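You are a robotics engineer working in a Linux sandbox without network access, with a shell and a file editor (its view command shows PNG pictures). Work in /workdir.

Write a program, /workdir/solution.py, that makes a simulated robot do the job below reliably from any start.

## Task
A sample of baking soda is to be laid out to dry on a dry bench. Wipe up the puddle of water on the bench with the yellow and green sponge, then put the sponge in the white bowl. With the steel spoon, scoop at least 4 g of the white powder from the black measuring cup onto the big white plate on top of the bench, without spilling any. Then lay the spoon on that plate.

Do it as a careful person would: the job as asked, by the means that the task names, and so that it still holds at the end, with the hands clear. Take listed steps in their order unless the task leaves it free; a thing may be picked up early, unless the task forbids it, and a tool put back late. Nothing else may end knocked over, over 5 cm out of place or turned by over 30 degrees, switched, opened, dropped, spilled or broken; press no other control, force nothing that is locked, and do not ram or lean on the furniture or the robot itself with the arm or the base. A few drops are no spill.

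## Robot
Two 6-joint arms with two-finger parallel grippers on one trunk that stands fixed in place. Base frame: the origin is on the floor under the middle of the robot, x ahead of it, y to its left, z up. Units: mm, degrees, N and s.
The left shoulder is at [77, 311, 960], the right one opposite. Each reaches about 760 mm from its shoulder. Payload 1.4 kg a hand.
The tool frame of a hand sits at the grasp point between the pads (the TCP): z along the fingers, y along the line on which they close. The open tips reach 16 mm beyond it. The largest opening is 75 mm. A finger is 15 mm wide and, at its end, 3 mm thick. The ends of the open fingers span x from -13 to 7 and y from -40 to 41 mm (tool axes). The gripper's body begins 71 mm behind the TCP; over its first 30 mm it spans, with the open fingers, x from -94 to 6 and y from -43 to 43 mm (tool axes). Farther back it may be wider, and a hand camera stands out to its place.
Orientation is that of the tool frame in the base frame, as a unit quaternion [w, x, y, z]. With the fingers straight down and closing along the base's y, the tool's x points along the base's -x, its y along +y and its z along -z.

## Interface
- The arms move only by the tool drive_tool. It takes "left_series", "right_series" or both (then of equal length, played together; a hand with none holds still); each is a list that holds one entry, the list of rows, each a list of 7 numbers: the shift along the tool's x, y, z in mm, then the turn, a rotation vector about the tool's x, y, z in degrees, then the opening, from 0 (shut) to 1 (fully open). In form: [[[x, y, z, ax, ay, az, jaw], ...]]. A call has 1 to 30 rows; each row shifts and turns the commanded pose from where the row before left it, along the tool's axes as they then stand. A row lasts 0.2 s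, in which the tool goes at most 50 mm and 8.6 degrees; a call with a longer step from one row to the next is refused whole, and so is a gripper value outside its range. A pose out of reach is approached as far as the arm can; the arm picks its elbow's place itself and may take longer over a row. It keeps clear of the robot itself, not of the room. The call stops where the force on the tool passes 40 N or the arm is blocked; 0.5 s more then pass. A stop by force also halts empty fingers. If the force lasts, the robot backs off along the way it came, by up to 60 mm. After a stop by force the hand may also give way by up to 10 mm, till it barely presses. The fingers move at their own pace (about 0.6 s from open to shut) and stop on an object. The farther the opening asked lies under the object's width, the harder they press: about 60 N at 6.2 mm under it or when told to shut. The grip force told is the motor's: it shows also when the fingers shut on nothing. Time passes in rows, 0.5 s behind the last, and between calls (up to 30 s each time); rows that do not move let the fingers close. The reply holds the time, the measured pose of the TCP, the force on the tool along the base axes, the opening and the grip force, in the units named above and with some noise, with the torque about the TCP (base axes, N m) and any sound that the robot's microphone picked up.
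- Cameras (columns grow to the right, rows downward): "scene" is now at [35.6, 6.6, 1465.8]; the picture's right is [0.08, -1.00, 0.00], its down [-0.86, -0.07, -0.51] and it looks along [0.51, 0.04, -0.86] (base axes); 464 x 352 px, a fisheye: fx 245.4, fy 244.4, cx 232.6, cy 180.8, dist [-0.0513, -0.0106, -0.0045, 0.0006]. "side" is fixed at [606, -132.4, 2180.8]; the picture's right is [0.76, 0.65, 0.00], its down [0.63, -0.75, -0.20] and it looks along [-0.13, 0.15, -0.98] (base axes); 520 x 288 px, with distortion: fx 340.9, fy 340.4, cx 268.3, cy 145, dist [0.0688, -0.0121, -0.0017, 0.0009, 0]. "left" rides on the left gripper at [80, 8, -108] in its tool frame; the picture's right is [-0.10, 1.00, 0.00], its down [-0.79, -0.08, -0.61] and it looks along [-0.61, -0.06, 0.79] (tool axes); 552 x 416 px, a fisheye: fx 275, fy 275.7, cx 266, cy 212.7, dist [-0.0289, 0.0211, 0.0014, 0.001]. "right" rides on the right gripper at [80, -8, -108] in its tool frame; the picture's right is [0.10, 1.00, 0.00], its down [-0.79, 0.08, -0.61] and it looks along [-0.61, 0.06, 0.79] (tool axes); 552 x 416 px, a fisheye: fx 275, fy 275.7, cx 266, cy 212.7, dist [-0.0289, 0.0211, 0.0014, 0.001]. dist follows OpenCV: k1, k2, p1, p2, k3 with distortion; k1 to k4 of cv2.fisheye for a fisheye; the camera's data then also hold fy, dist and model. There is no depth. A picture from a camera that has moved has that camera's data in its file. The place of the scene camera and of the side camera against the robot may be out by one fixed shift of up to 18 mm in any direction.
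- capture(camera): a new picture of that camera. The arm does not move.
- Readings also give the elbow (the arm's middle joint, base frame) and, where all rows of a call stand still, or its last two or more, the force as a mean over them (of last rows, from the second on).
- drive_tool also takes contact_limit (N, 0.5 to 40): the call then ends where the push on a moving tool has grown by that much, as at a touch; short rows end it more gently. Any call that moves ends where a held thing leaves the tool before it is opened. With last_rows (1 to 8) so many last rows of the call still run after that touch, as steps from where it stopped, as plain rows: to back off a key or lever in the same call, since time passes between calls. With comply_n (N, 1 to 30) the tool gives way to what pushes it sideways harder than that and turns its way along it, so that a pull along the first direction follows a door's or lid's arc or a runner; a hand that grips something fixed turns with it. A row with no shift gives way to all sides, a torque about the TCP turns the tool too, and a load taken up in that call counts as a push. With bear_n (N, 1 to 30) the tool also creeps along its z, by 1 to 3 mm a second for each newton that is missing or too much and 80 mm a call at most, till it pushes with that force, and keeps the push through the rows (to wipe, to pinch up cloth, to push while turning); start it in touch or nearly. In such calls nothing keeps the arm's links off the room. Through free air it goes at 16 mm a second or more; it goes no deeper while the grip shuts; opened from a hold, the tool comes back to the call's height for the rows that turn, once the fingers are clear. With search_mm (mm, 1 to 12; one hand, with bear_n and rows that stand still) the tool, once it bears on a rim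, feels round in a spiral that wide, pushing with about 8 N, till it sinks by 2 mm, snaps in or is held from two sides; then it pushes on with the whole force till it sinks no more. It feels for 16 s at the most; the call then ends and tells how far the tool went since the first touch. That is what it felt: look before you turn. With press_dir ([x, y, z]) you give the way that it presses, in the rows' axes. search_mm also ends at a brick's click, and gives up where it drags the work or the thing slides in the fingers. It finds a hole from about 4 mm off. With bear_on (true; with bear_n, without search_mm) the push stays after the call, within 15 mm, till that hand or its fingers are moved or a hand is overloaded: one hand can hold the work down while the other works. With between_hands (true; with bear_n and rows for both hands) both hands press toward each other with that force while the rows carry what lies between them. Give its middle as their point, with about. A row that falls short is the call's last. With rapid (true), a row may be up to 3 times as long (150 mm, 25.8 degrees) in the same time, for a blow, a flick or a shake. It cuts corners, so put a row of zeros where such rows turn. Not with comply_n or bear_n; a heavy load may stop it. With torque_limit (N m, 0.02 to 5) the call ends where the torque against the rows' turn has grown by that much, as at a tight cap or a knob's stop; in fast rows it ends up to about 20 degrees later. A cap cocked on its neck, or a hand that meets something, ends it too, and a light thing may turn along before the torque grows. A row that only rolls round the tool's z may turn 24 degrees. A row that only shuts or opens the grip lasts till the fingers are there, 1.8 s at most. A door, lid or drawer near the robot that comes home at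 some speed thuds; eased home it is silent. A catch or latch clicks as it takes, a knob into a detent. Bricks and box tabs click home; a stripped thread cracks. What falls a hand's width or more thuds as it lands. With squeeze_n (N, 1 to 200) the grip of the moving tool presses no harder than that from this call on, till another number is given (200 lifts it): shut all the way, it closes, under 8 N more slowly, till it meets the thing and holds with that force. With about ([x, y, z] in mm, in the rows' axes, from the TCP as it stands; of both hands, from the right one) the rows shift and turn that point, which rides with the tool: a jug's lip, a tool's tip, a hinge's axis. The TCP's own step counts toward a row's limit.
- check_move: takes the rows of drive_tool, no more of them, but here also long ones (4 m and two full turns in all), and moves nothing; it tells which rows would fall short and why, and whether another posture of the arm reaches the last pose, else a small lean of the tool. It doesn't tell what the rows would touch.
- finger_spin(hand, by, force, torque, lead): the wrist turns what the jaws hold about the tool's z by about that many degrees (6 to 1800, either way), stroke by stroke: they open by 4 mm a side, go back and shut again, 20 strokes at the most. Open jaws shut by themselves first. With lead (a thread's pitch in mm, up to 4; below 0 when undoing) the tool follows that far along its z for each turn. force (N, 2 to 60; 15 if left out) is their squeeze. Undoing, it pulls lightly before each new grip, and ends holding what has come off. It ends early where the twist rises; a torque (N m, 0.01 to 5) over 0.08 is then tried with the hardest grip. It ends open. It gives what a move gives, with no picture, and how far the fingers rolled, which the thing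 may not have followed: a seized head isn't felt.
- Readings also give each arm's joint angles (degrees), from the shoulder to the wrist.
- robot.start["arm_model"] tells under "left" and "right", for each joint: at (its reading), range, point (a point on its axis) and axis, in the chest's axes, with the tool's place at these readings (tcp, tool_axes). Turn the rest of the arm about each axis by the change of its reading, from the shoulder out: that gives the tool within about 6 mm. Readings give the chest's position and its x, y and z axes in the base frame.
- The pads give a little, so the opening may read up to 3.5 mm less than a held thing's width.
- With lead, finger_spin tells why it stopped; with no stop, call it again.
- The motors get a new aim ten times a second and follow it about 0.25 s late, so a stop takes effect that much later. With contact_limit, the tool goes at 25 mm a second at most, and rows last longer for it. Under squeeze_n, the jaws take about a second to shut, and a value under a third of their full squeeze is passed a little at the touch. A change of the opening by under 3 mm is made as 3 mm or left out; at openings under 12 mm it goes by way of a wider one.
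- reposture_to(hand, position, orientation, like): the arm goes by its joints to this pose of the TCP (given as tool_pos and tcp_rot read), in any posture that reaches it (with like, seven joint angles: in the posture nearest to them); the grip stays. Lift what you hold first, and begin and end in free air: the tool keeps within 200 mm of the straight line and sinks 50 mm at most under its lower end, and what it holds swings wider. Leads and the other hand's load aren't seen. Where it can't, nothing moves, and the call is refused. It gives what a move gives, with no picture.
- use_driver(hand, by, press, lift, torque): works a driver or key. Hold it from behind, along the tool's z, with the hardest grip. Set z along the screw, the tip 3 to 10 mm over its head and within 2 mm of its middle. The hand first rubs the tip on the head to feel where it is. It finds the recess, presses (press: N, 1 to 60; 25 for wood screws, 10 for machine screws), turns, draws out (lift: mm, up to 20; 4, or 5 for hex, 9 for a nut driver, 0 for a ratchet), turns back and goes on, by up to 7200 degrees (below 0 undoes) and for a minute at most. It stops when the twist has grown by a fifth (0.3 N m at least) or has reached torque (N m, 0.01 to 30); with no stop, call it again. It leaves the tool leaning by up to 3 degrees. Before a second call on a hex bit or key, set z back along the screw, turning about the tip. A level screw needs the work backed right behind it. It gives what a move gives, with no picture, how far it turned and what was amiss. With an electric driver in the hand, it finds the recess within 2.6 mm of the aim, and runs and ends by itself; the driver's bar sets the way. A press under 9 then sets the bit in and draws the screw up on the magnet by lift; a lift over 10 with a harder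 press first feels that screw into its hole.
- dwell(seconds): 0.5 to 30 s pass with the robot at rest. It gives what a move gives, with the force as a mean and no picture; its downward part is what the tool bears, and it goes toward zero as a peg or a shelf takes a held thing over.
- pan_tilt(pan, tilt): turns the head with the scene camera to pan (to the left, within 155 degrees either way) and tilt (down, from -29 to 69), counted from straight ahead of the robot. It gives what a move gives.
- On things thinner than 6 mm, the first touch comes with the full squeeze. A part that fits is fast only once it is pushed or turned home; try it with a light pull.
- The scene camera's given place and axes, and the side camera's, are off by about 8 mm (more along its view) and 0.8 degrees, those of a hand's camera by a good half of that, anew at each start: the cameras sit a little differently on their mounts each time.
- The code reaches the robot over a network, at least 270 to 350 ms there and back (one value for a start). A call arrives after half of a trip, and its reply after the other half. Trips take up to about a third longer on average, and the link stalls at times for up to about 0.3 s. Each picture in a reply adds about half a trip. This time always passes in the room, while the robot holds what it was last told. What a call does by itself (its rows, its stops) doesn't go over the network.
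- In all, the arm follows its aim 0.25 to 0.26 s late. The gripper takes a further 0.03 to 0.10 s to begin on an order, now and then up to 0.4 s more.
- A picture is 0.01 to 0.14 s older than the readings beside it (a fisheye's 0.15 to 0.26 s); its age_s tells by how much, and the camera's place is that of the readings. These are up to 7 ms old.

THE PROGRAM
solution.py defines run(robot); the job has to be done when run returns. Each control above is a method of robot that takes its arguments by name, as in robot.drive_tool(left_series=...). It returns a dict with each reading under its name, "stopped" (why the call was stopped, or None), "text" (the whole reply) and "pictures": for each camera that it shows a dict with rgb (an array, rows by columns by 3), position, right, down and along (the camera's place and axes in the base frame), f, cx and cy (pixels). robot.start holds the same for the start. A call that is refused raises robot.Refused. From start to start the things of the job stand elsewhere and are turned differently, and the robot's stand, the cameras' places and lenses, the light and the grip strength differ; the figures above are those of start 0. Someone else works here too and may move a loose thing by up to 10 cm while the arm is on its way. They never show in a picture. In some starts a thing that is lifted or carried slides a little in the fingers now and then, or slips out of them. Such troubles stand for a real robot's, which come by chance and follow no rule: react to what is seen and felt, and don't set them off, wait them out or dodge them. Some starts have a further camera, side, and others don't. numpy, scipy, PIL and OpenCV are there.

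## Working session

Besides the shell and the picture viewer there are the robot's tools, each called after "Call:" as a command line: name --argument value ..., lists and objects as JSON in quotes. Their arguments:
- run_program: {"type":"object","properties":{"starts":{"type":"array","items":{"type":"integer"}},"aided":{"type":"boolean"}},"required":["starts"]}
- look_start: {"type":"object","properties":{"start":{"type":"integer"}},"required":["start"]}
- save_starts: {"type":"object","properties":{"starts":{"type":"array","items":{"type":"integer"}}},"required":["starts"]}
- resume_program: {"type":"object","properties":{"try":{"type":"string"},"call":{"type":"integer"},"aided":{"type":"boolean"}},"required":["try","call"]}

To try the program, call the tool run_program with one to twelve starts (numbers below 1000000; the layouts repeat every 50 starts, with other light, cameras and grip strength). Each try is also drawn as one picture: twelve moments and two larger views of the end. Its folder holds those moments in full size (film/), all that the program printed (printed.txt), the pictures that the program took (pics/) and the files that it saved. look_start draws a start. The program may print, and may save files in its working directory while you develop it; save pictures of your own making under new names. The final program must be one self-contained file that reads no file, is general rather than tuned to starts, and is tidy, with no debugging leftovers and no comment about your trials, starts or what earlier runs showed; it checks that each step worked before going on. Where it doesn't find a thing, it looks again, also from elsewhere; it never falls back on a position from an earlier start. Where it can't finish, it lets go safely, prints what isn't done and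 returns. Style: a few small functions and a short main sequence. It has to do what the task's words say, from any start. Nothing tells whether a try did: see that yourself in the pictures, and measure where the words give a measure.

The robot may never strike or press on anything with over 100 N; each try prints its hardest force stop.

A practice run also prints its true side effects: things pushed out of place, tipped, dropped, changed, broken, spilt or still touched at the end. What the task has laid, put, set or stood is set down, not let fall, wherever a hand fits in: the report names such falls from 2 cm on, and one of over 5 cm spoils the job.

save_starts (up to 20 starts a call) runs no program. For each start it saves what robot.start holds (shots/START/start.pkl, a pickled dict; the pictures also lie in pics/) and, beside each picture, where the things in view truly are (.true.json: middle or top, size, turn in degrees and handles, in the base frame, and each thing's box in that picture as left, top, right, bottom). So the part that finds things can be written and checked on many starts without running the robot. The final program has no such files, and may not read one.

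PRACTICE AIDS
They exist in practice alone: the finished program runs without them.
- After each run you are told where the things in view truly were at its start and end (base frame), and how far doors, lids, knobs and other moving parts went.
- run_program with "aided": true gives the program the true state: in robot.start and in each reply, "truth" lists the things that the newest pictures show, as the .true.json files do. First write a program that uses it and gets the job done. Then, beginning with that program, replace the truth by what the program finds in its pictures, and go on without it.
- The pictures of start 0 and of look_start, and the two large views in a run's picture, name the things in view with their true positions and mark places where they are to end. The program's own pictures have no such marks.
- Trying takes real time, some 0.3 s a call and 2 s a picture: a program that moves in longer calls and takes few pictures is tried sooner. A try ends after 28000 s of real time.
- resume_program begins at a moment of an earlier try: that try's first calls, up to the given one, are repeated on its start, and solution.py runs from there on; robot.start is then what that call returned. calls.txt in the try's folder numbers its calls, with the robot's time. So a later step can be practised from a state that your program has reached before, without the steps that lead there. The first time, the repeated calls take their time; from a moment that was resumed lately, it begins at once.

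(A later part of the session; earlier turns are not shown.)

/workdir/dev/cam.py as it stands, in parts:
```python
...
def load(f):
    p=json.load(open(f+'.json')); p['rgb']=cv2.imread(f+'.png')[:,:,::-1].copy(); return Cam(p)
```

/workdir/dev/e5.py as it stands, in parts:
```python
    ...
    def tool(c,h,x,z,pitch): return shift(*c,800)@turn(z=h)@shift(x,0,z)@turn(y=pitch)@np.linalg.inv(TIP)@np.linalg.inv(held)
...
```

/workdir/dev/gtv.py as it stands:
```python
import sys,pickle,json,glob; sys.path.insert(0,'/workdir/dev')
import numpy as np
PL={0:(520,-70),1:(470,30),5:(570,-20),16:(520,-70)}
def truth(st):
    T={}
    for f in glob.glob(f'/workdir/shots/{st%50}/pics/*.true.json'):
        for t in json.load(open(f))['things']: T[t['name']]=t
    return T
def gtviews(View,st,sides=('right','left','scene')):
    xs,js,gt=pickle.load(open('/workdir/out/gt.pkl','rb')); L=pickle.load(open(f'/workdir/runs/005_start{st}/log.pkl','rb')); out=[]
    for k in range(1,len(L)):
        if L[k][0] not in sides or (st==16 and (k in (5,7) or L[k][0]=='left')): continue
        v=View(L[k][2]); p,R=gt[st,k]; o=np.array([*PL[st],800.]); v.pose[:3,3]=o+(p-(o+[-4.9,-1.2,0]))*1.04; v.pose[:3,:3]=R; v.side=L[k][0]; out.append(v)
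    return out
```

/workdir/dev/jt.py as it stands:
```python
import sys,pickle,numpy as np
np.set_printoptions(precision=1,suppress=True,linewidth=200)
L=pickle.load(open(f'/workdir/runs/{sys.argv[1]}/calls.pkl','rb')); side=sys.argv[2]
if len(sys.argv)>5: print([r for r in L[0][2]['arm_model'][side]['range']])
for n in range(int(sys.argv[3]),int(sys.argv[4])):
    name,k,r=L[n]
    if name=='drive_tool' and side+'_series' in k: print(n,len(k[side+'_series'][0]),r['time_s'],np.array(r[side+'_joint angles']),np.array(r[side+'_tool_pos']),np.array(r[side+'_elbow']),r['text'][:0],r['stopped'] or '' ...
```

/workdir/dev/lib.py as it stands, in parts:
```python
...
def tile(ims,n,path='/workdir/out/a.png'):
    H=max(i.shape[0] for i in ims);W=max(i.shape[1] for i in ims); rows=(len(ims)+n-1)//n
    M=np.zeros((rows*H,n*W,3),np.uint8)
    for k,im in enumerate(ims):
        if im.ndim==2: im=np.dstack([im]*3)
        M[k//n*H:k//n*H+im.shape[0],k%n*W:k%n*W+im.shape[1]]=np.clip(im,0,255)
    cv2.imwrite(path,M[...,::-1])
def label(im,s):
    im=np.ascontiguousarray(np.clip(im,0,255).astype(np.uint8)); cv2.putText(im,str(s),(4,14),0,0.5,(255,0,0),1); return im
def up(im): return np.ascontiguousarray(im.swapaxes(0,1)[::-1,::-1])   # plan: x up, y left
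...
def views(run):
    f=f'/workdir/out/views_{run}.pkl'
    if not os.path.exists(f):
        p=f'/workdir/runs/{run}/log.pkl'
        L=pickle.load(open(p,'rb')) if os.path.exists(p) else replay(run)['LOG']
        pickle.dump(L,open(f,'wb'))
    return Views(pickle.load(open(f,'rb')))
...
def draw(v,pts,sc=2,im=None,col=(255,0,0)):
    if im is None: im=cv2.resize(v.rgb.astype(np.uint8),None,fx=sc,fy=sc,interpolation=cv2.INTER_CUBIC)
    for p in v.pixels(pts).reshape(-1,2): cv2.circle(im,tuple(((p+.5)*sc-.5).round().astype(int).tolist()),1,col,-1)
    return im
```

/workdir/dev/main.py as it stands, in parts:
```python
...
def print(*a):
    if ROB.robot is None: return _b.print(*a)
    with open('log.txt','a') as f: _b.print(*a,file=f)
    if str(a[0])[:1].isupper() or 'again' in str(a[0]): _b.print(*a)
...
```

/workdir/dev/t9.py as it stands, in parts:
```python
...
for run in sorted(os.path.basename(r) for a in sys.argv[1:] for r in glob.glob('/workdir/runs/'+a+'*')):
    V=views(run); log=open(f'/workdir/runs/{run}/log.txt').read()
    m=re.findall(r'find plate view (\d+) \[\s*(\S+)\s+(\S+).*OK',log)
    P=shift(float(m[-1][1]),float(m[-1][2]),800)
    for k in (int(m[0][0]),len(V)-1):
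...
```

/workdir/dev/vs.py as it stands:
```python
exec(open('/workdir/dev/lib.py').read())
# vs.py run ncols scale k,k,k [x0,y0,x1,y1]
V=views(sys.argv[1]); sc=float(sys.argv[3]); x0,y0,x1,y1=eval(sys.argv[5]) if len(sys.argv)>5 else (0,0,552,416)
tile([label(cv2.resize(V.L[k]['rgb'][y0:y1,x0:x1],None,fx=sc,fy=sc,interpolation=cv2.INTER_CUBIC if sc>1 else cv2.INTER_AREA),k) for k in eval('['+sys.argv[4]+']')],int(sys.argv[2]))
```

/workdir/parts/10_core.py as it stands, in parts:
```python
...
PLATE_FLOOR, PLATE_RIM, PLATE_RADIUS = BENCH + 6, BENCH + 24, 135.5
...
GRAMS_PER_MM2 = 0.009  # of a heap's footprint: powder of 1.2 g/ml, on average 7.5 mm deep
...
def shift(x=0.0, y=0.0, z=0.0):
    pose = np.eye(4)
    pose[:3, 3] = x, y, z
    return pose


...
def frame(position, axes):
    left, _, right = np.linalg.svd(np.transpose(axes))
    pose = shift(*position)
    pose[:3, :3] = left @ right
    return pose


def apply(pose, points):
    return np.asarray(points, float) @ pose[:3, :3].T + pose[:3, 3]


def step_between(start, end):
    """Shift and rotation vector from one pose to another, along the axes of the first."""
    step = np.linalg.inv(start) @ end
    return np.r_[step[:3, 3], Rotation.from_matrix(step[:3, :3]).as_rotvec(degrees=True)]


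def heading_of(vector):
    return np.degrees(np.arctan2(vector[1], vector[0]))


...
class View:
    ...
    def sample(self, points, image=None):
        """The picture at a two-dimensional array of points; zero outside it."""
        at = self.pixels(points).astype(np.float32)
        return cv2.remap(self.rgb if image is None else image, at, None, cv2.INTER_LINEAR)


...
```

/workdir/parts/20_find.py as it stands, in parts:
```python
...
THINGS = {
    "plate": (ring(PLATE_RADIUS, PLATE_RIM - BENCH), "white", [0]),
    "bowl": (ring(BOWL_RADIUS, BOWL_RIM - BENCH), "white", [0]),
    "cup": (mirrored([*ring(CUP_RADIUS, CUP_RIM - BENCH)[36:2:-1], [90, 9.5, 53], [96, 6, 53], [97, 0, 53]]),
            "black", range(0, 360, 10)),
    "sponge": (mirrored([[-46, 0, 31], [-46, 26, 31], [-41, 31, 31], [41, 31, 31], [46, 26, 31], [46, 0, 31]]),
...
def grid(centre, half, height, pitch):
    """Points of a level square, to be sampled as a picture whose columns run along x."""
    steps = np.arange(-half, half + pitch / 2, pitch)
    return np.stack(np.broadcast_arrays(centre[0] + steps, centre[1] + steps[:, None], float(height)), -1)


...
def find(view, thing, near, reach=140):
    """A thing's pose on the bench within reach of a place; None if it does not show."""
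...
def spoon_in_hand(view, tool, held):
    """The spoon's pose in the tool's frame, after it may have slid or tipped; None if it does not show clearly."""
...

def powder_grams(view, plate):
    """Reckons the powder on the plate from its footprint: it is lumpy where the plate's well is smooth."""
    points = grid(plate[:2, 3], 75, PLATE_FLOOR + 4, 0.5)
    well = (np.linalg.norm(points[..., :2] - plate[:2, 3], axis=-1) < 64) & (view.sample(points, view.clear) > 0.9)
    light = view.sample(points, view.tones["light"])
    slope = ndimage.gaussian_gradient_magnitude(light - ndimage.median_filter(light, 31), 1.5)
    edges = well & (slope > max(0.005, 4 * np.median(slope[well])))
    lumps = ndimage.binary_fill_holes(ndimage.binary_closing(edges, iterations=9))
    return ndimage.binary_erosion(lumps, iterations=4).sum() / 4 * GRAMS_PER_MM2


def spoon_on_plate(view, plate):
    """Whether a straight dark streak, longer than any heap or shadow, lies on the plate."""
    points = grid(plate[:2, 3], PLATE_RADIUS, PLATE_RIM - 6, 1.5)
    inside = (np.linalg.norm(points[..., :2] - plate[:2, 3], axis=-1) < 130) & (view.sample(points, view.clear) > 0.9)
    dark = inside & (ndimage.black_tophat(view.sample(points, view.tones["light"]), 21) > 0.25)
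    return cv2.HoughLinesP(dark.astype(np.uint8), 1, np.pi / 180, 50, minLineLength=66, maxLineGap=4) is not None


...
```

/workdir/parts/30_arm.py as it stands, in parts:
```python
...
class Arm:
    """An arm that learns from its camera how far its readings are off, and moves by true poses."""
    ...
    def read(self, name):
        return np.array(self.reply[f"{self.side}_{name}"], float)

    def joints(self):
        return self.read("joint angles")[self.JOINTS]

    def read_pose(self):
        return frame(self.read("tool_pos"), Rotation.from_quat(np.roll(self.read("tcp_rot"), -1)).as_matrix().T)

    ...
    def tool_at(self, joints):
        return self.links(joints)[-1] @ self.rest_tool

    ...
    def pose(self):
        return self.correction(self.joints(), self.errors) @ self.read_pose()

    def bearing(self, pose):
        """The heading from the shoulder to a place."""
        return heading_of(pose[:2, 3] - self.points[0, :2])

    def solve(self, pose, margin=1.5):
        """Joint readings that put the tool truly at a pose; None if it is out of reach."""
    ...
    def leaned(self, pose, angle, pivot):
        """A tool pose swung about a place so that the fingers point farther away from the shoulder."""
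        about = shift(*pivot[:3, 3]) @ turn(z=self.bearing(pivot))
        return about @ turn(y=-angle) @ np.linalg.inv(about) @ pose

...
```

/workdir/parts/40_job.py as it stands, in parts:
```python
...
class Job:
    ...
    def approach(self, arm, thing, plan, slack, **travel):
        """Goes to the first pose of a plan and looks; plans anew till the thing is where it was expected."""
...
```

```bash
cd /workdir && cat > dev/res.py <<'E'
exec(open('/workdir/dev/lib.py').read())
run=sys.argv[1]; V=views(run); L=pickle.load(open(f'/workdir/runs/{run}/calls.pkl','rb'))
class R: start=L[0][2]
arms={s:Arm(R,s) for s in('left','right')}; k=0; last=L[0][2]
for n,(name,kw,r) in enumerate(L):
    if name=='drive_tool': last=r
    if name=='capture' and kw['camera']!='scene':
        d=V.L[k]; a=arms[d['side']]; a.reply=last; p=r['pictures'][d['side']]
        given=frame(p['position'],[p[x] for x in('right','down','along')])
        if d['seen'] is not None and d['side']==sys.argv[2]:
            j=a.joints(); ax=np.array([-np.sin(np.radians(j[0])),np.cos(np.radians(j[0])),0])
            rv=Rotation.from_matrix(d['seen'][:3,:3]@given[:3,:3].T).as_rotvec(degrees=True)
            print(k,j,'pitch err',round(rv@ax,1),'dz',round(d['seen'][2,3]-given[2,3],1),'res',step_between(d['pose'],d['seen'])[3:],'moved',(np.linalg.inv(a.read_pose())@given)[:3,3])
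        k+=1
E
python dev/res.py 027_start104 right; python dev/res.py 027_start112 left | head -14
```

```text
1 [46.  20.8 76.1 82.4 90.1 45.9] pitch err 4.3 dz -0.4 res [ 0.  0. -0.] moved [  79.8   -8.8 -107.9]
12 [37.6 25.5 58.  66.8 91.   2.6] pitch err 4.9 dz -2.0 res [ 0.1  0.1 -0.1] moved [  80.    -8.5 -108.3]
13 [16.7 40.7 51.1 77.7 90.   2.5] pitch err 4.7 dz 2.0 res [-0.1  0.1  0. ] moved [  79.8   -8.8 -108.1]
14 [56.8 32.1 67.1 75.5 90.7  3.6] pitch err 5.0 dz 0.6 res [ 0.2 -0.2 -0. ] moved [  80.5   -8.3 -107.9]
15 [ 22.3   5.9 135.2  30.5  60.5  99.6] pitch err 3.0 dz -9.4 res [ 0.   0.2 -0.2] moved [  79.    -8.  -108.8]
16 [58.7 27.2 73.7 73.7 91.1  3.7] pitch err 5.0 dz 0.6 res [ 0.2 -0.3  0. ] moved [  80.5   -8.4 -108.3]
18 [ 19.7   4.8 136.8  30.8  60.7  98.3] pitch err 3.1 dz -9.5 res [-0.   0.1 -0.2] moved [  79.3   -7.9 -108.7]
19 [-1.5 28.3 96.  65.3 65.1 61.7] pitch err 2.6 dz -0.0 res [-0.2  0.4  0.1] moved [  79.2   -8.2 -108.6]
20 [-10.9  30.1  95.3  54.9  58.3  80.8] pitch err 2.7 dz -3.8 res [ 0.2  0.2 -0.1] moved [  79.5   -7.5 -108.1]
21 [12.8 60.3 50.2 72.4 50.7 78.5] pitch err 2.4 dz -5.3 res [-0.2 -0.   0.2] moved [  79.2   -8.1 -108.6]
22 [17.  48.7 64.9 73.4 59.6 69. ] pitch err 2.7 dz -3.7 res [-0.1 -0.   0.2] moved [  79.2   -7.9 -108.2]
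23 [22.5 58.3 43.1 77.7 67.3 76.5] pitch err 4.1 dz -9.1 res [ 0.1 -0.8 -0. ] moved [  79.1   -8.5 -108.7]
0 [-37.9   4.4  96.7  78.9  90.5 -37.4] pitch err 0.3 dz -5.2 res [-0.  0.  0.] moved [  80.2    8.9 -108.1]
2 [32.  34.4 49.6 71.3 88.2 -1.7] pitch err -2.8 dz -4.9 res [ 0.1  0.  -0. ] moved [  80.4    8.7 -108.4]
3 [ 8.8 57.2 31.4 61.2 88.9 -2.7] pitch err -5.3 dz -4.4 res [-0.4 -0.2  0.1] moved [  77.9    9.3 -107.7]
4 [13.5 28.2 75.2 77.9 88.3 -2.2] pitch err -2.0 dz -18.5 res [ 3.7 -0.1 -0.2] moved [  81.7    8.8 -106.2]
5 [14.4 41.9 50.1 83.4 88.5 -2.5] pitch err -5.1 dz -8.7 res [-0.1  0.1 -0.1] moved [  80.4    9.1 -108.1]
6 [-4.3 34.2 64.5 76.2 88.8 -2.4] pitch err -4.5 dz -7.5 res [ 0.  -0.1  0.1] moved [  79.8    8.8 -107.7]
7 [-1.  31.  90.6 36.8 98.7 17.5] pitch err -5.0 dz -5.2 res [-0.   0.2  0. ] moved [  79.6    8.9 -107.6]
8 [ -9.   41.5  59.3  79.4  86.7 -25.5] pitch err -4.3 dz -7.1 res [-0.1 -0.   0.2] moved [  80.1    8.8 -108.3]
9 [ 9.4 70.9 23.7 34.5 89.  -2.4] pitch err -13.9 dz 48.3 res [-10.    0.6   0.4] moved [  82.2    9.1 -106.3]
10 [ -9.7  69.8  18.8  60.3  76.6 -17.2] pitch err -9.1 dz 12.0 res [-4.6  0.4  1.5] moved [  75.     9.6 -111.7]
11 [-10.3  58.2  32.1  59.1  77.4 -18.3] pitch err 2.6 dz -41.9 res [ 6.6 -1.4 -2.8] moved [  82.5    8.9 -104.7]
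12 [-10.8  55.   38.7  55.   77.5 -18.7] pitch err 0.2 dz -17.9 res [ 4.2 -0.7 -1.3] moved [  81.9    8.  -109.7]
13 [-24.8  18.5  87.6  77.4  88.2 -32.6] pitch err -2.2 dz -6.4 res [-0.2  0.1  0.2] moved [  80.1    8.9 -107.8]
14 [-19.6  47.6  41.   86.3  84.6 -24.3] pitch err -3.6 dz -1.6 res [-0.8  0.6  0.4] moved [  79.4    9.2 -106.3]
```

```bash
cd /workdir && python - <<'E'
import pickle,numpy as np,re
np.set_printoptions(precision=1,suppress=True,linewidth=170)
R=pickle.load(open('out/blk.pkl','rb'))
E={}
for l in open('out/e1.txt').readlines()+open('out/e2.txt').readlines():
    a=l.split(); E[a[0],a[1]]=np.array(l[l.index('[')+1:l.index(']')].split(),float)
for k,e in sorted(E.items(),key=lambda x:-x[1][3])[:12]:
    S=[r for r in R if r[0]==k[0] and r[1][0]==k[1]]
    S.sort(key=lambda r:-(r[3][3]-r[4][3]-0.27*r[3][2]))
    print(k[0][-3:],k[1],e[3],' | '.join(f"el {r[3][2]:.0f} w {r[3][3]:.1f} dj {r[4][3]:.1f} T {r[5]:.2f}" for r in S[:3]))
E
```

```text
104 r 5.7 el 35 w 75.1 dj -9.1 T 1.19 | el 30 w 75.5 dj -5.1 T 0.53 | el 34 w 78.4 dj -0.0 T 0.09
114 l 5.2 el 63 w 77.9 dj 0.1 T 0.03 | el 56 w 71.0 dj -0.0 T 0.02 | el 56 w 71.0 dj -0.0 T 0.08
119 l 3.7 el 35 w 78.3 dj 0.4 T 0.08 | el 22 w 70.8 dj 1.1 T 0.06 | el 47 w 76.3 dj -0.1 T 0.09
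110 l 3.5 el 44 w 82.8 dj -0.4 T 0.08 | el 44 w 82.8 dj -0.4 T 0.06 | el 39 w 76.2 dj -0.2 T 0.07
111 l 3.2 el 23 w 76.5 dj -0.8 T 0.03 | el 57 w 77.5 dj -0.0 T 0.05 | el 62 w 76.7 dj -0.4 T 0.08
104 l 2.8 el 21 w 78.2 dj -2.1 T 0.18 | el 59 w 82.4 dj -0.6 T 0.07 | el 59 w 82.4 dj -0.6 T 0.07
108 r 2.8 el 48 w 83.8 dj 0.1 T 0.04 | el 36 w 80.5 dj 0.9 T 0.12 | el 49 w 82.3 dj -0.4 T 0.11
118 r 2.5 el 41 w 81.5 dj -0.6 T 0.07 | el 34 w 79.4 dj 0.6 T 0.09 | el 31 w 77.5 dj -0.2 T 0.10
108 l 2.2 el 40 w 85.7 dj -0.6 T 0.07 | el 40 w 85.7 dj -0.6 T 0.05 | el 45 w 77.0 dj 0.0 T 0.16
109 r 1.7 el 44 w 83.0 dj -0.3 T 0.09 | el 34 w 79.4 dj -0.8 T 0.08 | el 40 w 80.9 dj -0.1 T 0.02
103 l 1.2 el 35 w 77.6 dj -0.6 T 0.13 | el 47 w 78.2 dj 0.6 T 0.05 | el 47 w 78.1 dj 0.5 T 0.07
117 l 1.0 el 43 w 85.2 dj -0.5 T 0.04 | el 43 w 85.2 dj -0.5 T 0.06 | el 27 w 70.2 dj 0.7 T 0.09
```

```bash
cd /workdir && python dev/jt.py 027_start113 left 13 22; cat > dev/t10.py <<'E'
exec(open('/workdir/dev/lib.py').read())
L=pickle.load(open('/workdir/runs/027_start113/calls.pkl','rb'))
class R: start=L[0][2]
a=Arm(R,'left'); a.errors=np.array([ -0.4,-0.6,-1.7,0.2,-0.1,1.8,-12.3,-10.6,2.2,1.5,5.1,-0.5,0.6,-0.2]); a.reply=L[21][2]
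p=shift(z=39)@a.pose()
for ang in range(0,40,5):
    q=a.leaned(p,ang,p); lim=a.limits.copy(); a.limits=lim+[-30,30]; j=a.solve(q,2); a.limits=lim
    print(ang,j,a.solve(q,2))
E
python dev/t10.py
```

```text
13 5 23.1 [ 2.5 42.1  0.  50.4 79.3 90.6 -1.7] [495.1 284.3 961.1] [ 256.9  291.8 1155.9]  
15 4 25.4 [ 2.4 42.1  0.  50.4 79.2 90.6 -1.7] [495.2 284.4 961.1] [ 256.9  291.8 1155.9]  
16 19 30.1 [ -3.   50.2   0.   55.6  75.   62.7 -91.2] [534.2 287.6 878.3] [ 282.1  312.1 1129. ]  
18 7 33.1 [ -3.3  52.5   0.   63.7  65.8  62.1 -91.8] [529.9 288.2 824.7] [ 289.2  313.  1121. ]  
19 4 36.9 [ -3.3  53.    0.   63.6  65.8  61.9 -92. ] [529.7 287.4 821.7] [ 290.1  313.  1119. ]  
20 4 38.5 [ -3.3  53.    0.   63.6  65.8  61.8 -92. ] [529.7 287.4 821.7] [ 290.1  313.  1119. ]  
21 7 40.8 [ -3.2  51.8   0.   54.5  76.3  62.3 -91.5] [530.8 287.4 870.3] [ 287.1  312.8 1122.9]  
0 [ -3.2  53.1  43.3  86.2  62.2 -91.5] None
5 None None
10 None None
15 None None
20 None None
25 None None
30 None None
35 None None
```

```bash
cd /workdir && cat >> dev/t10.py <<'E'
import inspect
q=a.leaned(p,10,p); print(q.round(2)); print(a.bearing(q),heading_of(q[:2,1]),(a.bearing(q) - heading_of(q[:2, 1]) - 90) % 360 - 180)
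l0=a.links
def l1(j): print(j-a.errors[:6]); return l0(j)
a.links=l1; a.solve(q,2)
E
python dev/t10.py | tail -32
```

```text
0 [ -3.2  53.1  43.3  86.2  62.2 -91.5] None
5 None None
10 None None
15 None None
20 None None
25 None None
30 None None
35 None None
[[  0.    1.    0.2 536.9]
 [  0.9   0.1  -0.5 290.8]
 [ -0.5   0.2  -0.9 909.2]
 [  0.    0.    0.    1. ]]
-1.0945728002270818 3.9118249974395973 84.9936022023333
[ -1.1  40.  100.   60.   90.   85. ]
[ -4.9  44.8  87.8  74.9  84.3 110. ]
[ -7.7  47.8  78.6  85.5  75.8 116. ]
[-10.   48.8  73.4  86.   67.  116. ]
[-11.3  47.3  73.5  86.   60.2 116. ]
```

```bash
cd /workdir && cat >> dev/t10.py <<'E'
a.links=l0; np.set_printoptions(precision=2)
print('p',p,a.tool_at(a.joints()),a.joints(),a.axes,a.rest,sep='\n')
b=Arm(R,'right'); print(b.axes,b.rest)
E
python dev/t10.py | tail -26
```

```text
[ -7.7  47.8  78.6  85.5  75.8 116. ]
[-10.   48.8  73.4  86.   67.  116. ]
[-11.3  47.3  73.5  86.   60.2 116. ]
p
[[ -0.07   1.     0.02 536.9 ]
 [  0.88   0.07  -0.47 290.78]
 [ -0.47  -0.01  -0.88 909.16]
 [  0.     0.     0.     1.  ]]
[[ -0.04   1.    -0.01 530.87]
 [  0.88   0.03  -0.47 287.81]
 [ -0.47  -0.03  -0.88 870.65]
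 [  0.     0.     0.     1.  ]]
[ -3.2  51.8  54.5  76.3  62.3 -91.5]
[[ 0.    0.   -1.  ]
 [-0.67  0.74  0.  ]
 [-0.67  0.74  0.  ]
 [-0.67  0.74  0.  ]
 [ 0.74  0.67  0.01]
 [ 0.   -0.01  1.  ]]
[-42.26   3.48  97.73  78.35  90.57 -42.07]
[[ 0.    0.    1.  ]
 [-0.68  0.73  0.  ]
 [-0.68  0.73  0.  ]
 [-0.68  0.73  0.  ]
 [-0.73 -0.68  0.01]
 [-0.01 -0.   -1.  ]] [43.01 14.76 84.4  81.49 89.69 42.8 ]
```

```bash
cd /workdir && cat > dev/cal.py <<'E'
exec(open('/workdir/dev/lib.py').read())
import io,contextlib
run=sys.argv[1]
ns={}; exec(compile(open(f'/workdir/runs/{run}/solution.py').read(),'x','exec'),ns); ns['VLOOK']=True; ns['VERB']=False
try: ns['run'](ns['Rec'](None,run,int(sys.argv[2])))
except EOFError: pass
E
python dev/cal.py 026_start103 30 | cut -c1-200; python dev/res.py 026_start103 left | cut -c1-170; python dev/vs.py 026_start103 4 0.55 0,2,3,4
```

```text
  look 0 left res [ 0. -0.] [-0. -0. -0.] err [-0.4  0.1  0.1  2.  -3.8  4.4  1.7 -3.3 -2.   5.6  7.8 -0.2 -0.3  5.6] True 0.1
  look 1 right res [-0.  -0.1] [-0. -0. -0.] err [ 0.2 -0.7 -0.5  0.3  1.6 -2.4  8.8 -8.7  9.3  1.5 12.1 -0.1  0.3 -0.4] True 0.1
  look 2 left res [-0.5  0.3] [ 0.1 -0.4 -0.7] err [-5.5  1.8  0.4 -3.  -1.8 -5.  11.5  7.1  1.9  4.1  2.7  0.7 -0.7 -0.5] True 0.2
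   find plate view 2 [563.   11.4 800.   -0.6] 0.84 1.0 OK
  look 3 left res [-10.   -0.2] [ 0.2 -0.4 -0.5] err [-6.1  2.  -2.  -1.9 -2.6 -5.1  2.2  4.8  3.2  7.2  3.4  2.  -1.1 -0.6] True 0.2
   find bowl view 3 [705.1 232.7 800.   -0.8] 0.63 0.81 OK
  look 4 left res [-1.3  0.1] [-0.3  0.2 -0.1] err [-0.4 -0.1 -0.7  1.2 -1.3 -0.5 -4.2 45.3 -1.1  1.7  1.6 -0.2  0.5 -0.1] True 0.2
  look 5 left res [-0.2 -0.9] [ 0.  -0.1  0.1] err [-0.4 -0.3 -0.5  1.4 -1.3 -0.5 -5.2 46.6 -1.2  1.7  1.3 -0.2  0.5 -0.1] True 0.2
   find sponge view 5 [488.1 198.4 800.   84.3] 0.89 1.0 OK
  look 6 left res [-0.5 -0.1] [ 0.  -0.  -0.4] err [-0.4 -0.5 -0.9  1.5 -0.9 -0.2 -8.8 46.9  0.   2.5  0.3  0.1 -0.  -0.2] True 0.2
   find sponge view 6 [487.5 193.7 800.   84. ] 0.82 0.91 OK
  look 7 left res [-0.  -0.7] [-0.1 -0.1  0. ] err [-0.4 -0.5 -0.9  1.5 -0.9 -0.3 -8.7 47.2 -0.   2.4  0.1  0.  -0.  -0.2] True 0.2
dry? 0.0 [0.  1.2 2.4 2.7]
  look 8 left res [ -19.1 -131.3] [-0.2 -0.1  0. ] err [ -0.4  -1.1  -0.9   2.   -0.8  -0.2 -10.3  48.5   0.2   1.9   2.1  -0.   -0.1  -0.2] True 0.2
   find bowl view 8 [682.3 173.6 800.    1.2] 0.62 0.77 OK
0 [-35.7   5.1  96.   78.7  90.5 -35.5] pitch err -1.3 dz -2.2 res [-0. -0. -0.] moved [  78.6    6.9 -108. ]
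2 [32.7 40.9 34.6 77.6 94.1 -4.3] pitch err 0.9 dz -0.5 res [ 0.1 -0.4 -0.7] moved [  78.2    7.1 -107.5]
3 [15.1 45.4 52.2 48.7 91.5  4.7] pitch err 0.7 dz 1.1 res [ 0.2 -0.4 -0.5] moved [  78.6    6.9 -107.3]
4 [20.5 29.3 72.4 80.5 92.9  5.4] pitch err 0.6 dz -0.1 res [-0.3  0.2 -0.1] moved [  78.5    6.8 -108. ]
5 [11.5 43.6 47.4 78.1 91.1  0.6] pitch err 0.6 dz 1.5 res [ 0.  -0.1  0.1] moved [  78.5    7.  -107.8]
6 [ 18.8  44.3  66.9  74.9 118.5 104.6] pitch err 0.2 dz 2.5 res [ 0.  -0.  -0.4] moved [  81.2    7.5 -107.1]
7 [ -9.1  29.9  77.3  72.9  90.9 -26.3] pitch err -0.2 dz -0.1 res [-0.1 -0.1  0. ] moved [  78.4    7.4 -107.8]
8 [ 6.3 61.5 32.9 37.8 90.4  0.3] pitch err -0.0 dz 135.2 res [-0.2 -0.1  0. ] moved [  78.4    6.7 -106.5]
9 [11.8 55.3 47.  30.1 91.2  0.3] pitch err 1.4 dz 2.9 res [ 1.  -0.2 -0.1] moved [  79.1    7.  -106.9]
10 [11.6 48.8 49.7 46.6 91.3  0.3] pitch err 0.9 dz 1.7 res [0.5 0.1 0.1] moved [  77.5    6.7 -108.2]
```

View /workdir/out/a.png

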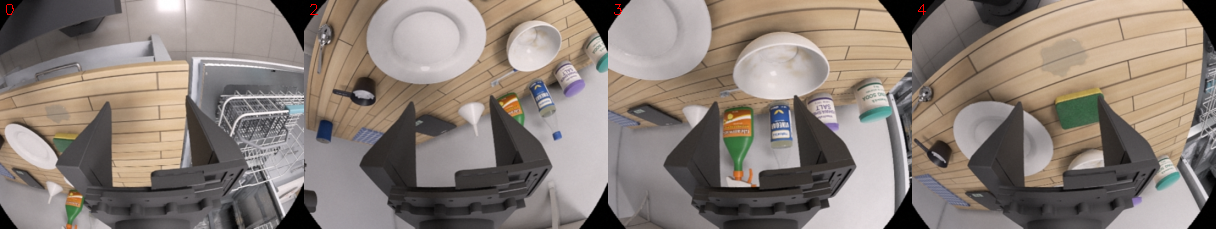

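```bash
cd /workdir && grep -v "^\[.*park" runs/027_start110/log.txt | cut -c1-130 | sed -n '3,60p' | grep -v "let_go\|wipe"; for r in runs/02[67]_*; do echo $r $(grep -A1 inhand $r/log.txt | cut -c1-50 | tr '\n' ' '); done
```

```text
[9] 19s locate/look_at l [626. 279. 951.] miss [3. 3. 1.] F [-13.  -0.  -4.] gap 74.9 
   find bowl view 3 [710.3 292.3 800.   -3.5] 0.56 0.75 OK
[11] 22s locate/look_at l [375. 183. 959.] miss [-2.  3. -1.] F [ 6. -2.  2.] gap 74.9 
[13] 25s pick_up/locate/look_at l [485. 223. 961.] miss [-0. -1.  0.] F [-12.   0.  -5.] gap 74.9 
   find sponge view 5 [491.3 244.  800.    9.7] 0.92 1.0 OK
[16] 30s pick_up/approach l [489. 244. 873.] miss [-2.  0. -1.] F [ 8. -1. -1.] gap 74.9 
   find sponge view 6 [489.3 244.5 800.    9.6] 0.83 0.99 OK
[18] 33s pick_up l [487. 245. 826.] miss [-2.  0.  0.] F [ 0. -1.  2.] gap 74.9 
[21] 40s pick_up l [490. 245. 872.] miss [ 0.  0. -2.] F [-4.  1. -3.] gap 41.4 
dry? 0.0 [0.  0.4 1.2 2.1]
[27] 59s put_in_bowl/approach l [714. 291. 933.] miss [ 4. -2.  2.] F [-13.   0.  -1.] gap 41.4 
   find bowl view 8 [784.2 169.1 800.   -0.1] 0.33 0.38 NONE
[29] 62s put_in_bowl/approach/locate/look_at l [618. 473. 921.] miss [-2. -1. -5.] F [-2. -2. -2.] gap 41.4 
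   find bowl view 9 [676.  230.5 800.    1.1] 0.44 0.8 OK
[31] 65s put_in_bowl/approach/locate/look_at l [616. 418. 941.] miss [ 2. -1.  7.] F [-12.  -2.  -3.] gap 41.4 
   find bowl view 10 [678.7 230.6 800.   -1.7] 0.57 0.91 OK
[33] 68s put_in_bowl/approach l [678. 228. 924.] miss [-1. -3. -4.] F [14. -1.  2.] gap 41.4 
   find bowl view 11 [675.2 230.7 800.    1. ] 0.77 0.94 OK
[35] 72s put_in_bowl l [674. 233. 851.] miss [-1.  2. -2.] F [-11.   2.   1.] gap 41.4 
[38] 78s put_in_bowl/look_at l [630. 236. 948.] miss [ 4. -1.  6.] F [-7.  1. -1.] gap 70.6 
green 0.44026417
[41] 87s locate/look_at r [ 440.  -69. 1044.] miss [-1.  0. -1.] F [-1. -0.  0.] gap 74.9 
   find plate view 13 [530.5 -16.8 800.   -0.4] 0.83 1.0 OK
[43] 90s locate/look_at r [ 469. -261.  962.] miss [-0. -1.  1.] F [1. 1. 2.] gap 74.9 
   find cup view 14 [ 496.3 -251.8  800.   -82.7] 0.73 1.0 OK
[45] 94s pick_up/locate/look_at r [298. -87. 961.] miss [0. 0. 1.] F [5. 4. 2.] gap 74.9 
   find spoon view 15 [308.8 -91.1 800.   98. ] 0.66 0.93 OK
[48] 104s pick_up/approach r [ 321. -171.  865.] miss [ 1. -1. -2.] F [1. 1. 1.] gap 33.8 
   find spoon view 16 [312.7 -93.4 800.   97.8] 0.52 0.93 OK
[50] 108s pick_up r [ 324. -174.  819.] miss [ 0. -1.  0.] F [ 0. -0.  3.] gap 33.8 
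[53] 114s pick_up r [ 323. -173.  866.] miss [-0. -1. -1.] F [ 0. -1. -3.] gap 7.9 
[54] 116s spoon_powder/sight_spoon r [ 426. -260.  903.] miss [-0. -1. -1.] F [-5.  2. -1.] gap 7.9 
   inhand view 17 0.94
held [ 2.5  0.5 -4.9 -0.5  4.2  0.7]
[56] 122s spoon_powder/approach r [ 477. -310.  893.] miss [-0. -1. -4.] F [ 4. -2.  1.] gap 7.9 
   find cup view 18 [ 497.6 -252.2  800.   -81.8] 0.69 0.99 OK
[61] 148s spoon_powder r [ 470. -339.  883.] miss [ 1. -1.  0.] F [-4.  2. -1.] gap 7.9 
[62] 154s spoon_powder/approach r [ 531. -129.  886.] miss [ 1. -1.  2.] F [-1.  0. -0.] gap 7.9 
   find plate view 19 [526.6 -17.4 800.    0.3] 0.91 1.0 OK
[66] 171s spoon_powder r [532. -27. 929.] miss [-2.  1. -3.] F [6. 6. 1.] gap 7.9 
[68] 179s spoon_powder r [ 526. -129.  883.] miss [-0. -0. -0.] F [ 4.  0. -1.] gap 7.9 
[69] 181s spoon_powder/approach r [ 472. -114.  896.] miss [-1. -1. -1.] F [ 6.  0. -0.] gap 7.9 
   find plate view 20 [526.1 -18.4 800.    0.4] 0.88 1.0 OK
About 14 g of powder are on the plate.
[71] 185s lay_spoon/approach r [500. -82. 894.] miss [-0. -0. -0.] F [-1. -0. -1.] gap 7.9 
   find plate view 21 [528.2 -18.7 800.    0. ] 0.92 1.0 OK
[73] 189s lay_spoon r [504. -80. 840.] miss [1. 1. 5.] F [5. 0. 1.] gap 7.9 
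[76] 199s lay_spoon/look_at r [481. -46. 985.] miss [0. 1. 3.] F [4. 2. 1.] gap 25.9 
runs/026_start103 inhand view 16 0.94 held [ 1.8 -0.5 -3.4 0.1 2.2 0.2]
runs/026_start111 inhand view 14 0.99 held [ 2.3 -1.5 -2.1 0.3 1.3 -1. ]
runs/027_start104 inhand view 19 0.97 held [ 2.4 -0.2 -1.8 1.1 3.4 -0.2]
runs/027_start106 inhand view 14 1.0 held [-2. -0.1 0.5 -0. 0.4 -0.1]
runs/027_start108 inhand view 16 0.72 [55] 126s spoon_powder/sight_spoon r [ 346. -350. inhand view 17 0.97 held [ 3.4 -2.2 -1.3 -2.8 1.5 -1.1]
runs/027_start109 inhand view 16 0.92 held [-0.3 0.1 -1.4 0.1 0.9 0.4]
runs/027_start110 inhand view 17 0.94 held [ 2.5 0.5 -4.9 -0.5 4.2 0.7]
runs/027_start112
runs/027_start113
runs/027_start114 inhand view 14 0.99 held [-5.2 1.3 -9.4 0. 6.1 0.2]
runs/027_start117 inhand view 14 0.97 held [-7. 0.2 -6.2 0.2 3.7 -0.1]
runs/027_start118 inhand view 14 0.8 held [ 0.4 0.7 1.2 0.1 0.3 -0. ]
runs/027_start119 inhand view 14 0.78 held [-1.4 1.3 0.1 -0.2 1. 0.2]
runs/027_start120 inhand view 14 0.92 held [ 1.8 -1.4 -10.4 3.2 5.8 -0.2]
```

```bash
cd /workdir && cat > dev/heaps.py <<'E'
exec(open('/workdir/dev/lib.py').read())
import re,inspect
src=open('/workdir/parts/20_find.py').read(); a=src.index('def powder_grams'); b=src.index('def spoon_on_plate')
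exec(src[a:b].replace('def powder_grams','def powder_mask').replace('.sum() / 4 * GRAMS_PER_MM2',''))
cols=[]
for run in sorted(os.path.basename(r) for a in sys.argv[1:] for r in glob.glob('/workdir/runs/'+a+'*')):
    V=views(run); log=open(f'/workdir/runs/{run}/log.txt').read()
    m=re.findall(r'find plate view (\d+) \[\s*(\S+)\s+(\S+).*\nAbout',log)
    if not m: print(run,'none'); continue
    k=int(m[-1][0]); P=shift(float(m[-1][1]),float(m[-1][2]),800); v=V[k]
    held=re.findall(r'spoon_powder/approach.*\n\s+find plate view (\d+).*\n(?!About)',log)
    A=powder_mask(v,P); im=v.sample(grid(P[:2,3],75,PLATE_FLOOR+4,.5)); im[A^ndimage.binary_erosion(A)]=(255,0,0)
    S=200
    cols.append([label(cv2.resize(up(im),(S,S)),f'{run[-3:]} {A.sum()/4*GRAMS_PER_MM2:.0f} g'),cv2.resize(V.L[int(held[-1])]['rgb'][:120,215:335],(S,S),interpolation=cv2.INTER_CUBIC),
      cv2.resize(up(V[len(V)-1].sample(grid(P[:2,3],150,PLATE_FLOOR+4,1))),(S,S),interpolation=cv2.INTER_AREA)])
n=min(6,len(cols)); out=[]
for i in range(0,len(cols),n):
    for r in range(3): out+=[c[r] for c in cols[i:i+n]]+[np.zeros((S,S,3))]*(n-len(cols[i:i+n]))
tile(out,n)
E
python dev/heaps.py 026 027
```

```text
027_start112 none
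027_start113 none
```

View /workdir/out/a.png

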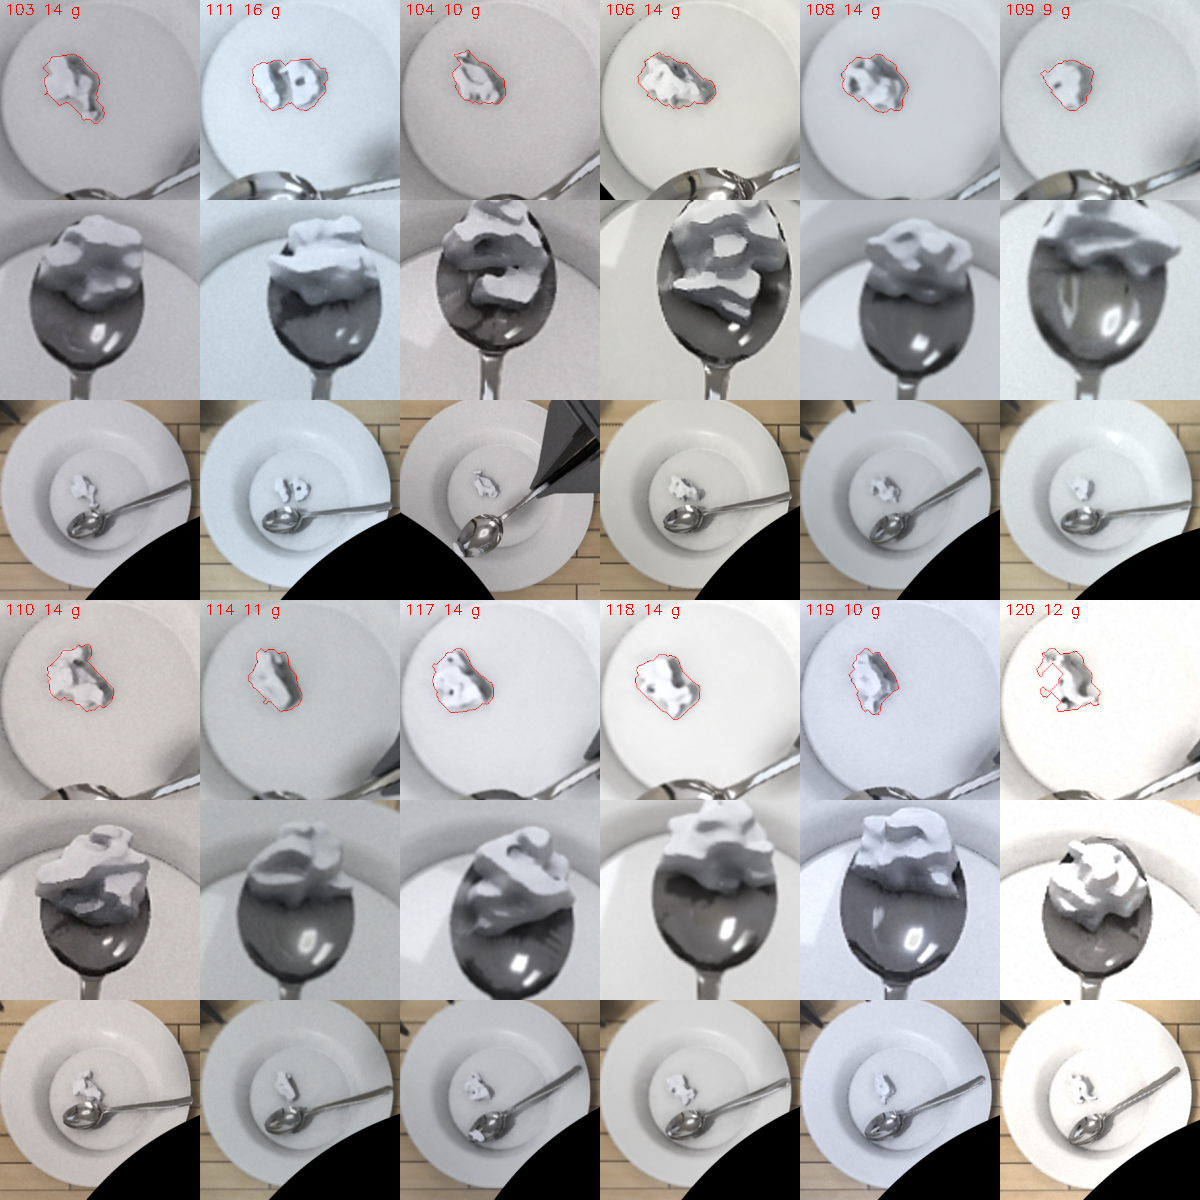

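```bash
cd /workdir && grep -h green runs/02[67]*/log.txt | cut -c1-11 | tr '\n' ' '; python dev/vs.py 027_start110 4 0.55 8,9,11,12; cp out/a.png out/b.png; python dev/vs.py 027_start112 4 0.55 9,16,21,22; python -c "
import cv2,numpy as np
cv2.imwrite('/workdir/out/a.png',np.vstack([cv2.imread('/workdir/out/b.png'),cv2.imread('/workdir/out/a.png')]))"; grep -h "find bowl" runs/02[67]*/log.txt | grep OK | awk '{print $(NF-2),$(NF-1)}' | tr '\n' ';'
```

```text
green 0.966 green 0.911 green 0.984 green 0.975 green 0.967 green 0.956 green 0.440 green 0.936 green 0.968 green 0.954 green 0.941 green 0.940 0.63 0.81;0.62 0.77;0.55 0.83;0.56 0.72;0.62 0.91;0.75 0.97;0.86 1.0;0.71 0.88;0.73 0.95;0.7 0.99;0.75 1.0;0.54 0.69;0.39 0.71;0.56 0.81;0.56 0.75;0.44 0.8;0.57 0.91;0.77 0.94;0.57 0.67;0.36 0.56;0.54 0.59;0.53 0.77;0.49 0.77;0.36 0.68;0.6 0.84;0.64 1.0;0.75 1.0;0.76 1.0;0.79 0.98;0.68 0.97;0.79 1.0;0.67 0.99;0.83 1.0;0.69 0.99;0.79 1.0;
```

View /workdir/out/a.png

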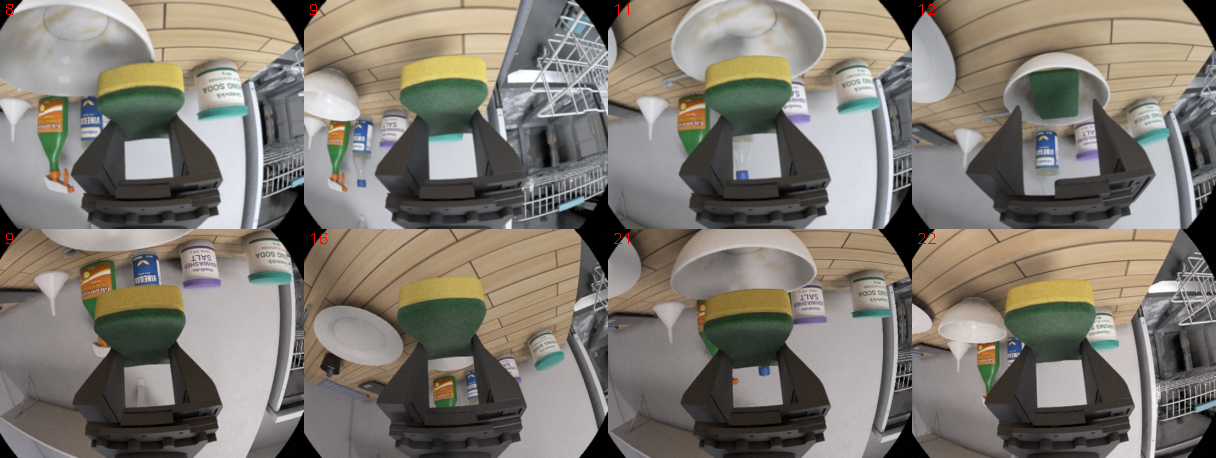

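```bash
cd /workdir && cat > dev/inh.py <<'E'
exec(open('/workdir/dev/lib.py').read())
ims=[]
for a in sys.argv[1:]:
    run,k=a.split(':'); run=os.path.basename(glob.glob(f'/workdir/runs/*_start{run}')[0]); V=views(run); v=V[int(k)]
    best=[0]; f0=fit_outline
    def fit_outline(*a):
        r=f0(*a); best[0]=max(best[0],r[1]); return r
    h=spoon_in_hand(v,v.tool,v.held); fit_outline=f0
    im=draw(v,apply(v.tool@(v.held if h is None else h),THINGS['spoon'][0])[::2],sc=1.5,col=(0,0,255) if h is None else (255,0,0))
    ims.append(label(im[:360,270:560],f'{a} {best[0]:.2f}'))
tile(ims,min(len(ims),5))
E
python dev/inh.py 108:16 118:14 119:14 120:14 114:14
```

```text
(no output)
```

View /workdir/out/a.png

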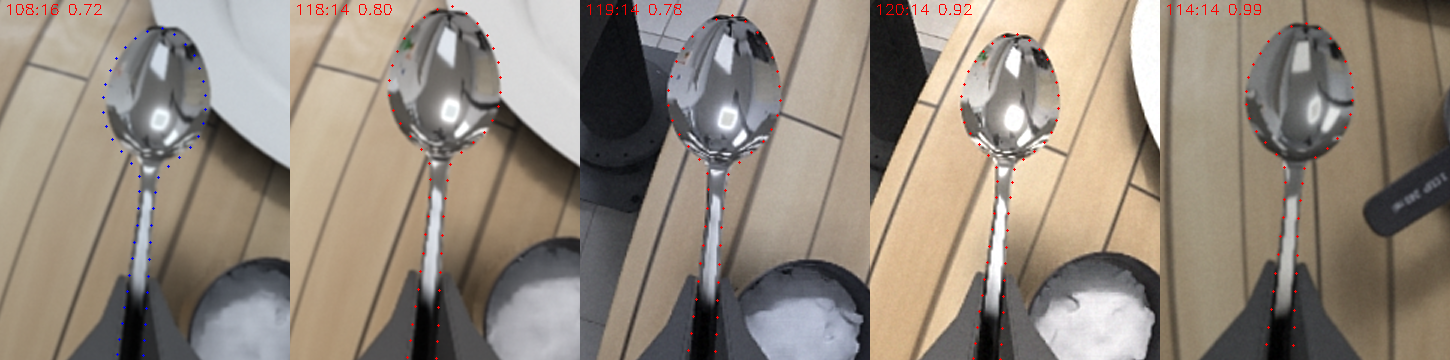

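```bash
cd /workdir && cat > dev/slide.py <<'E'
exec(open('/workdir/dev/lib.py').read())
cols=[]
for run in sorted(os.path.basename(r) for a in sys.argv[1:] for r in glob.glob('/workdir/runs/'+a+'*')):
    V=views(run); ks=[k for k,d in enumerate(V.L) if d['load']=='spoon' and d['hide']][-4:]
    if len(ks)<4: continue
    col=[]
    for k in (ks[0],ks[1],ks[3]):
        v=V[k]; im=draw(v,apply(v.tool@v.held,THINGS['spoon'][0])[::3],sc=1); col.append(label(im[:200,225:330],run[-3:]))
    cols.append(col)
tile([c[r] for r in range(3) for c in cols],len(cols))
E
python dev/slide.py 026 027
```

```text
(no output)
```

View /workdir/out/a.png

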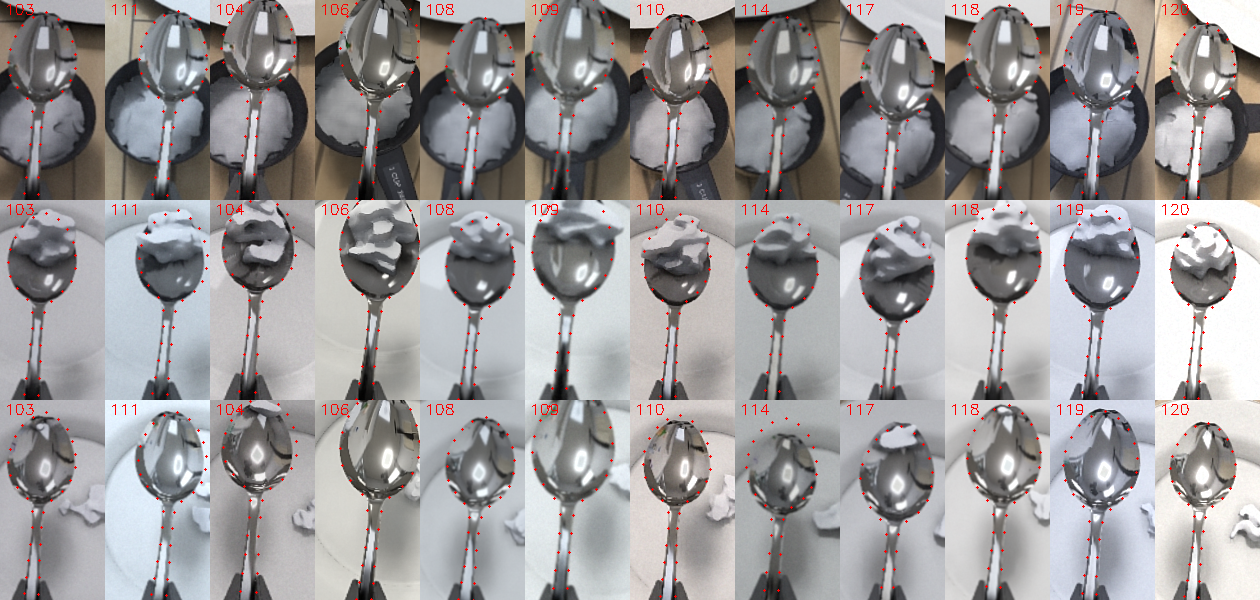

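```bash
cd /workdir && python - <<'E'
exec(open('/workdir/dev/lib.py').read())
V=views('027_start110')
for k in range(2,10):
    v=V[k]; print(k,v.t,v.tool[:3,3],[None if p is None else p[:2,3] for p in (find(v,'bowl',shift(700,270,800)),find(v,'plate',shift(520,-20,800)))])
V=views('026_start103')
for k in range(2,18):
    v=V[k]; print(k,v.t,v.side,v.tool[:3,3],[None if p is None else p[:2,3] for p in (find(v,'bowl',shift(670,180,800)),find(v,'plate',shift(520,-20,800)),find(v,'cup',shift(476,-260,800)))])
E
```

```text
2 14.4 [ 429.1   18.8 1047.9] [None, array([513.8, -25. ])]
3 18.6 [631.6 281.6 942.8] [array([710.4, 292.3]), array([528.7, -14.3])]
4 22.4 [371.5 184.  963.7] [None, array([511.1, -20. ])]
5 25.2 [481.1 223.4 963.1] [array([670.7, 232.5]), array([511.1, -15.9])]
6 30.2 [488.8 243.9 872.5] [None, array([511.7, -14.9])]
7 54.6 [409.1 375.9 932.4] [None, array([512.4, -18.4])]
8 58.6 [714.7 293.5 934.6] [None, None]
9 62.1 [619.9 471.2 919.7] [array([675.9, 230.4]), None]
2 13.8 left [ 510.1   84.1 1043. ] [array([717.4, 212.6]), array([563. ,  11.4]), array([ 515.6, -214.4])]
3 17.0 left [621.9 208.4 947.3] [array([705.1, 232.7]), array([554.7,  34.9]), None]
4 20.3 left [384.9 182.  960.6] [None, array([517.6, -21.1]), array([ 472.9, -242.7])]
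5 23.2 left [498.  213.7 961.9] [array([669.8, 180.4]), array([520.7, -19.9]), None]
6 30.7 left [488.3 198.6 874.8] [None, None, None]
7 62.8 left [413.1 378.7 932.3] [None, array([520.3, -18.1]), None]
8 66.8 left [701.7 232.6 934.3] [array([682.3, 173.6]), None, None]
9 69.2 left [681.3 174.4 922. ] [array([676.2, 175.7]), array([522.1, -33.2]), None]
10 80.2 left [616.6 189.6 934.3] [array([675.2, 177.3]), array([521.2, -27.4]), None]
11 89.2 right [ 475.8  -44.1 1020.1] [array([679.2, 180.5]), array([527.8, -21.7]), None]
12 91.6 right [ 454.7  -66.3 1043.8] [None, array([526.3, -25.4]), None]
13 94.7 right [ 485.1 -231.3  965. ] [None, array([520.3, -27.7]), array([ 475.8, -261. ])]
14 98.2 right [336.3 -99.5 958.5] [None, array([518.6, -25. ]), array([ 473.1, -257. ])]
15 108.4 right [ 312.1 -222.7  867.8] [None, array([519.1, -31.6]), array([ 472.2, -261.9])]
16 121.0 right [ 408.1 -268.2  903. ] [None, array([521. , -28.7]), array([ 476.5, -262.3])]
17 125.6 right [ 469.5 -321.7  902. ] [None, None, array([ 477.1, -263.1])]
```

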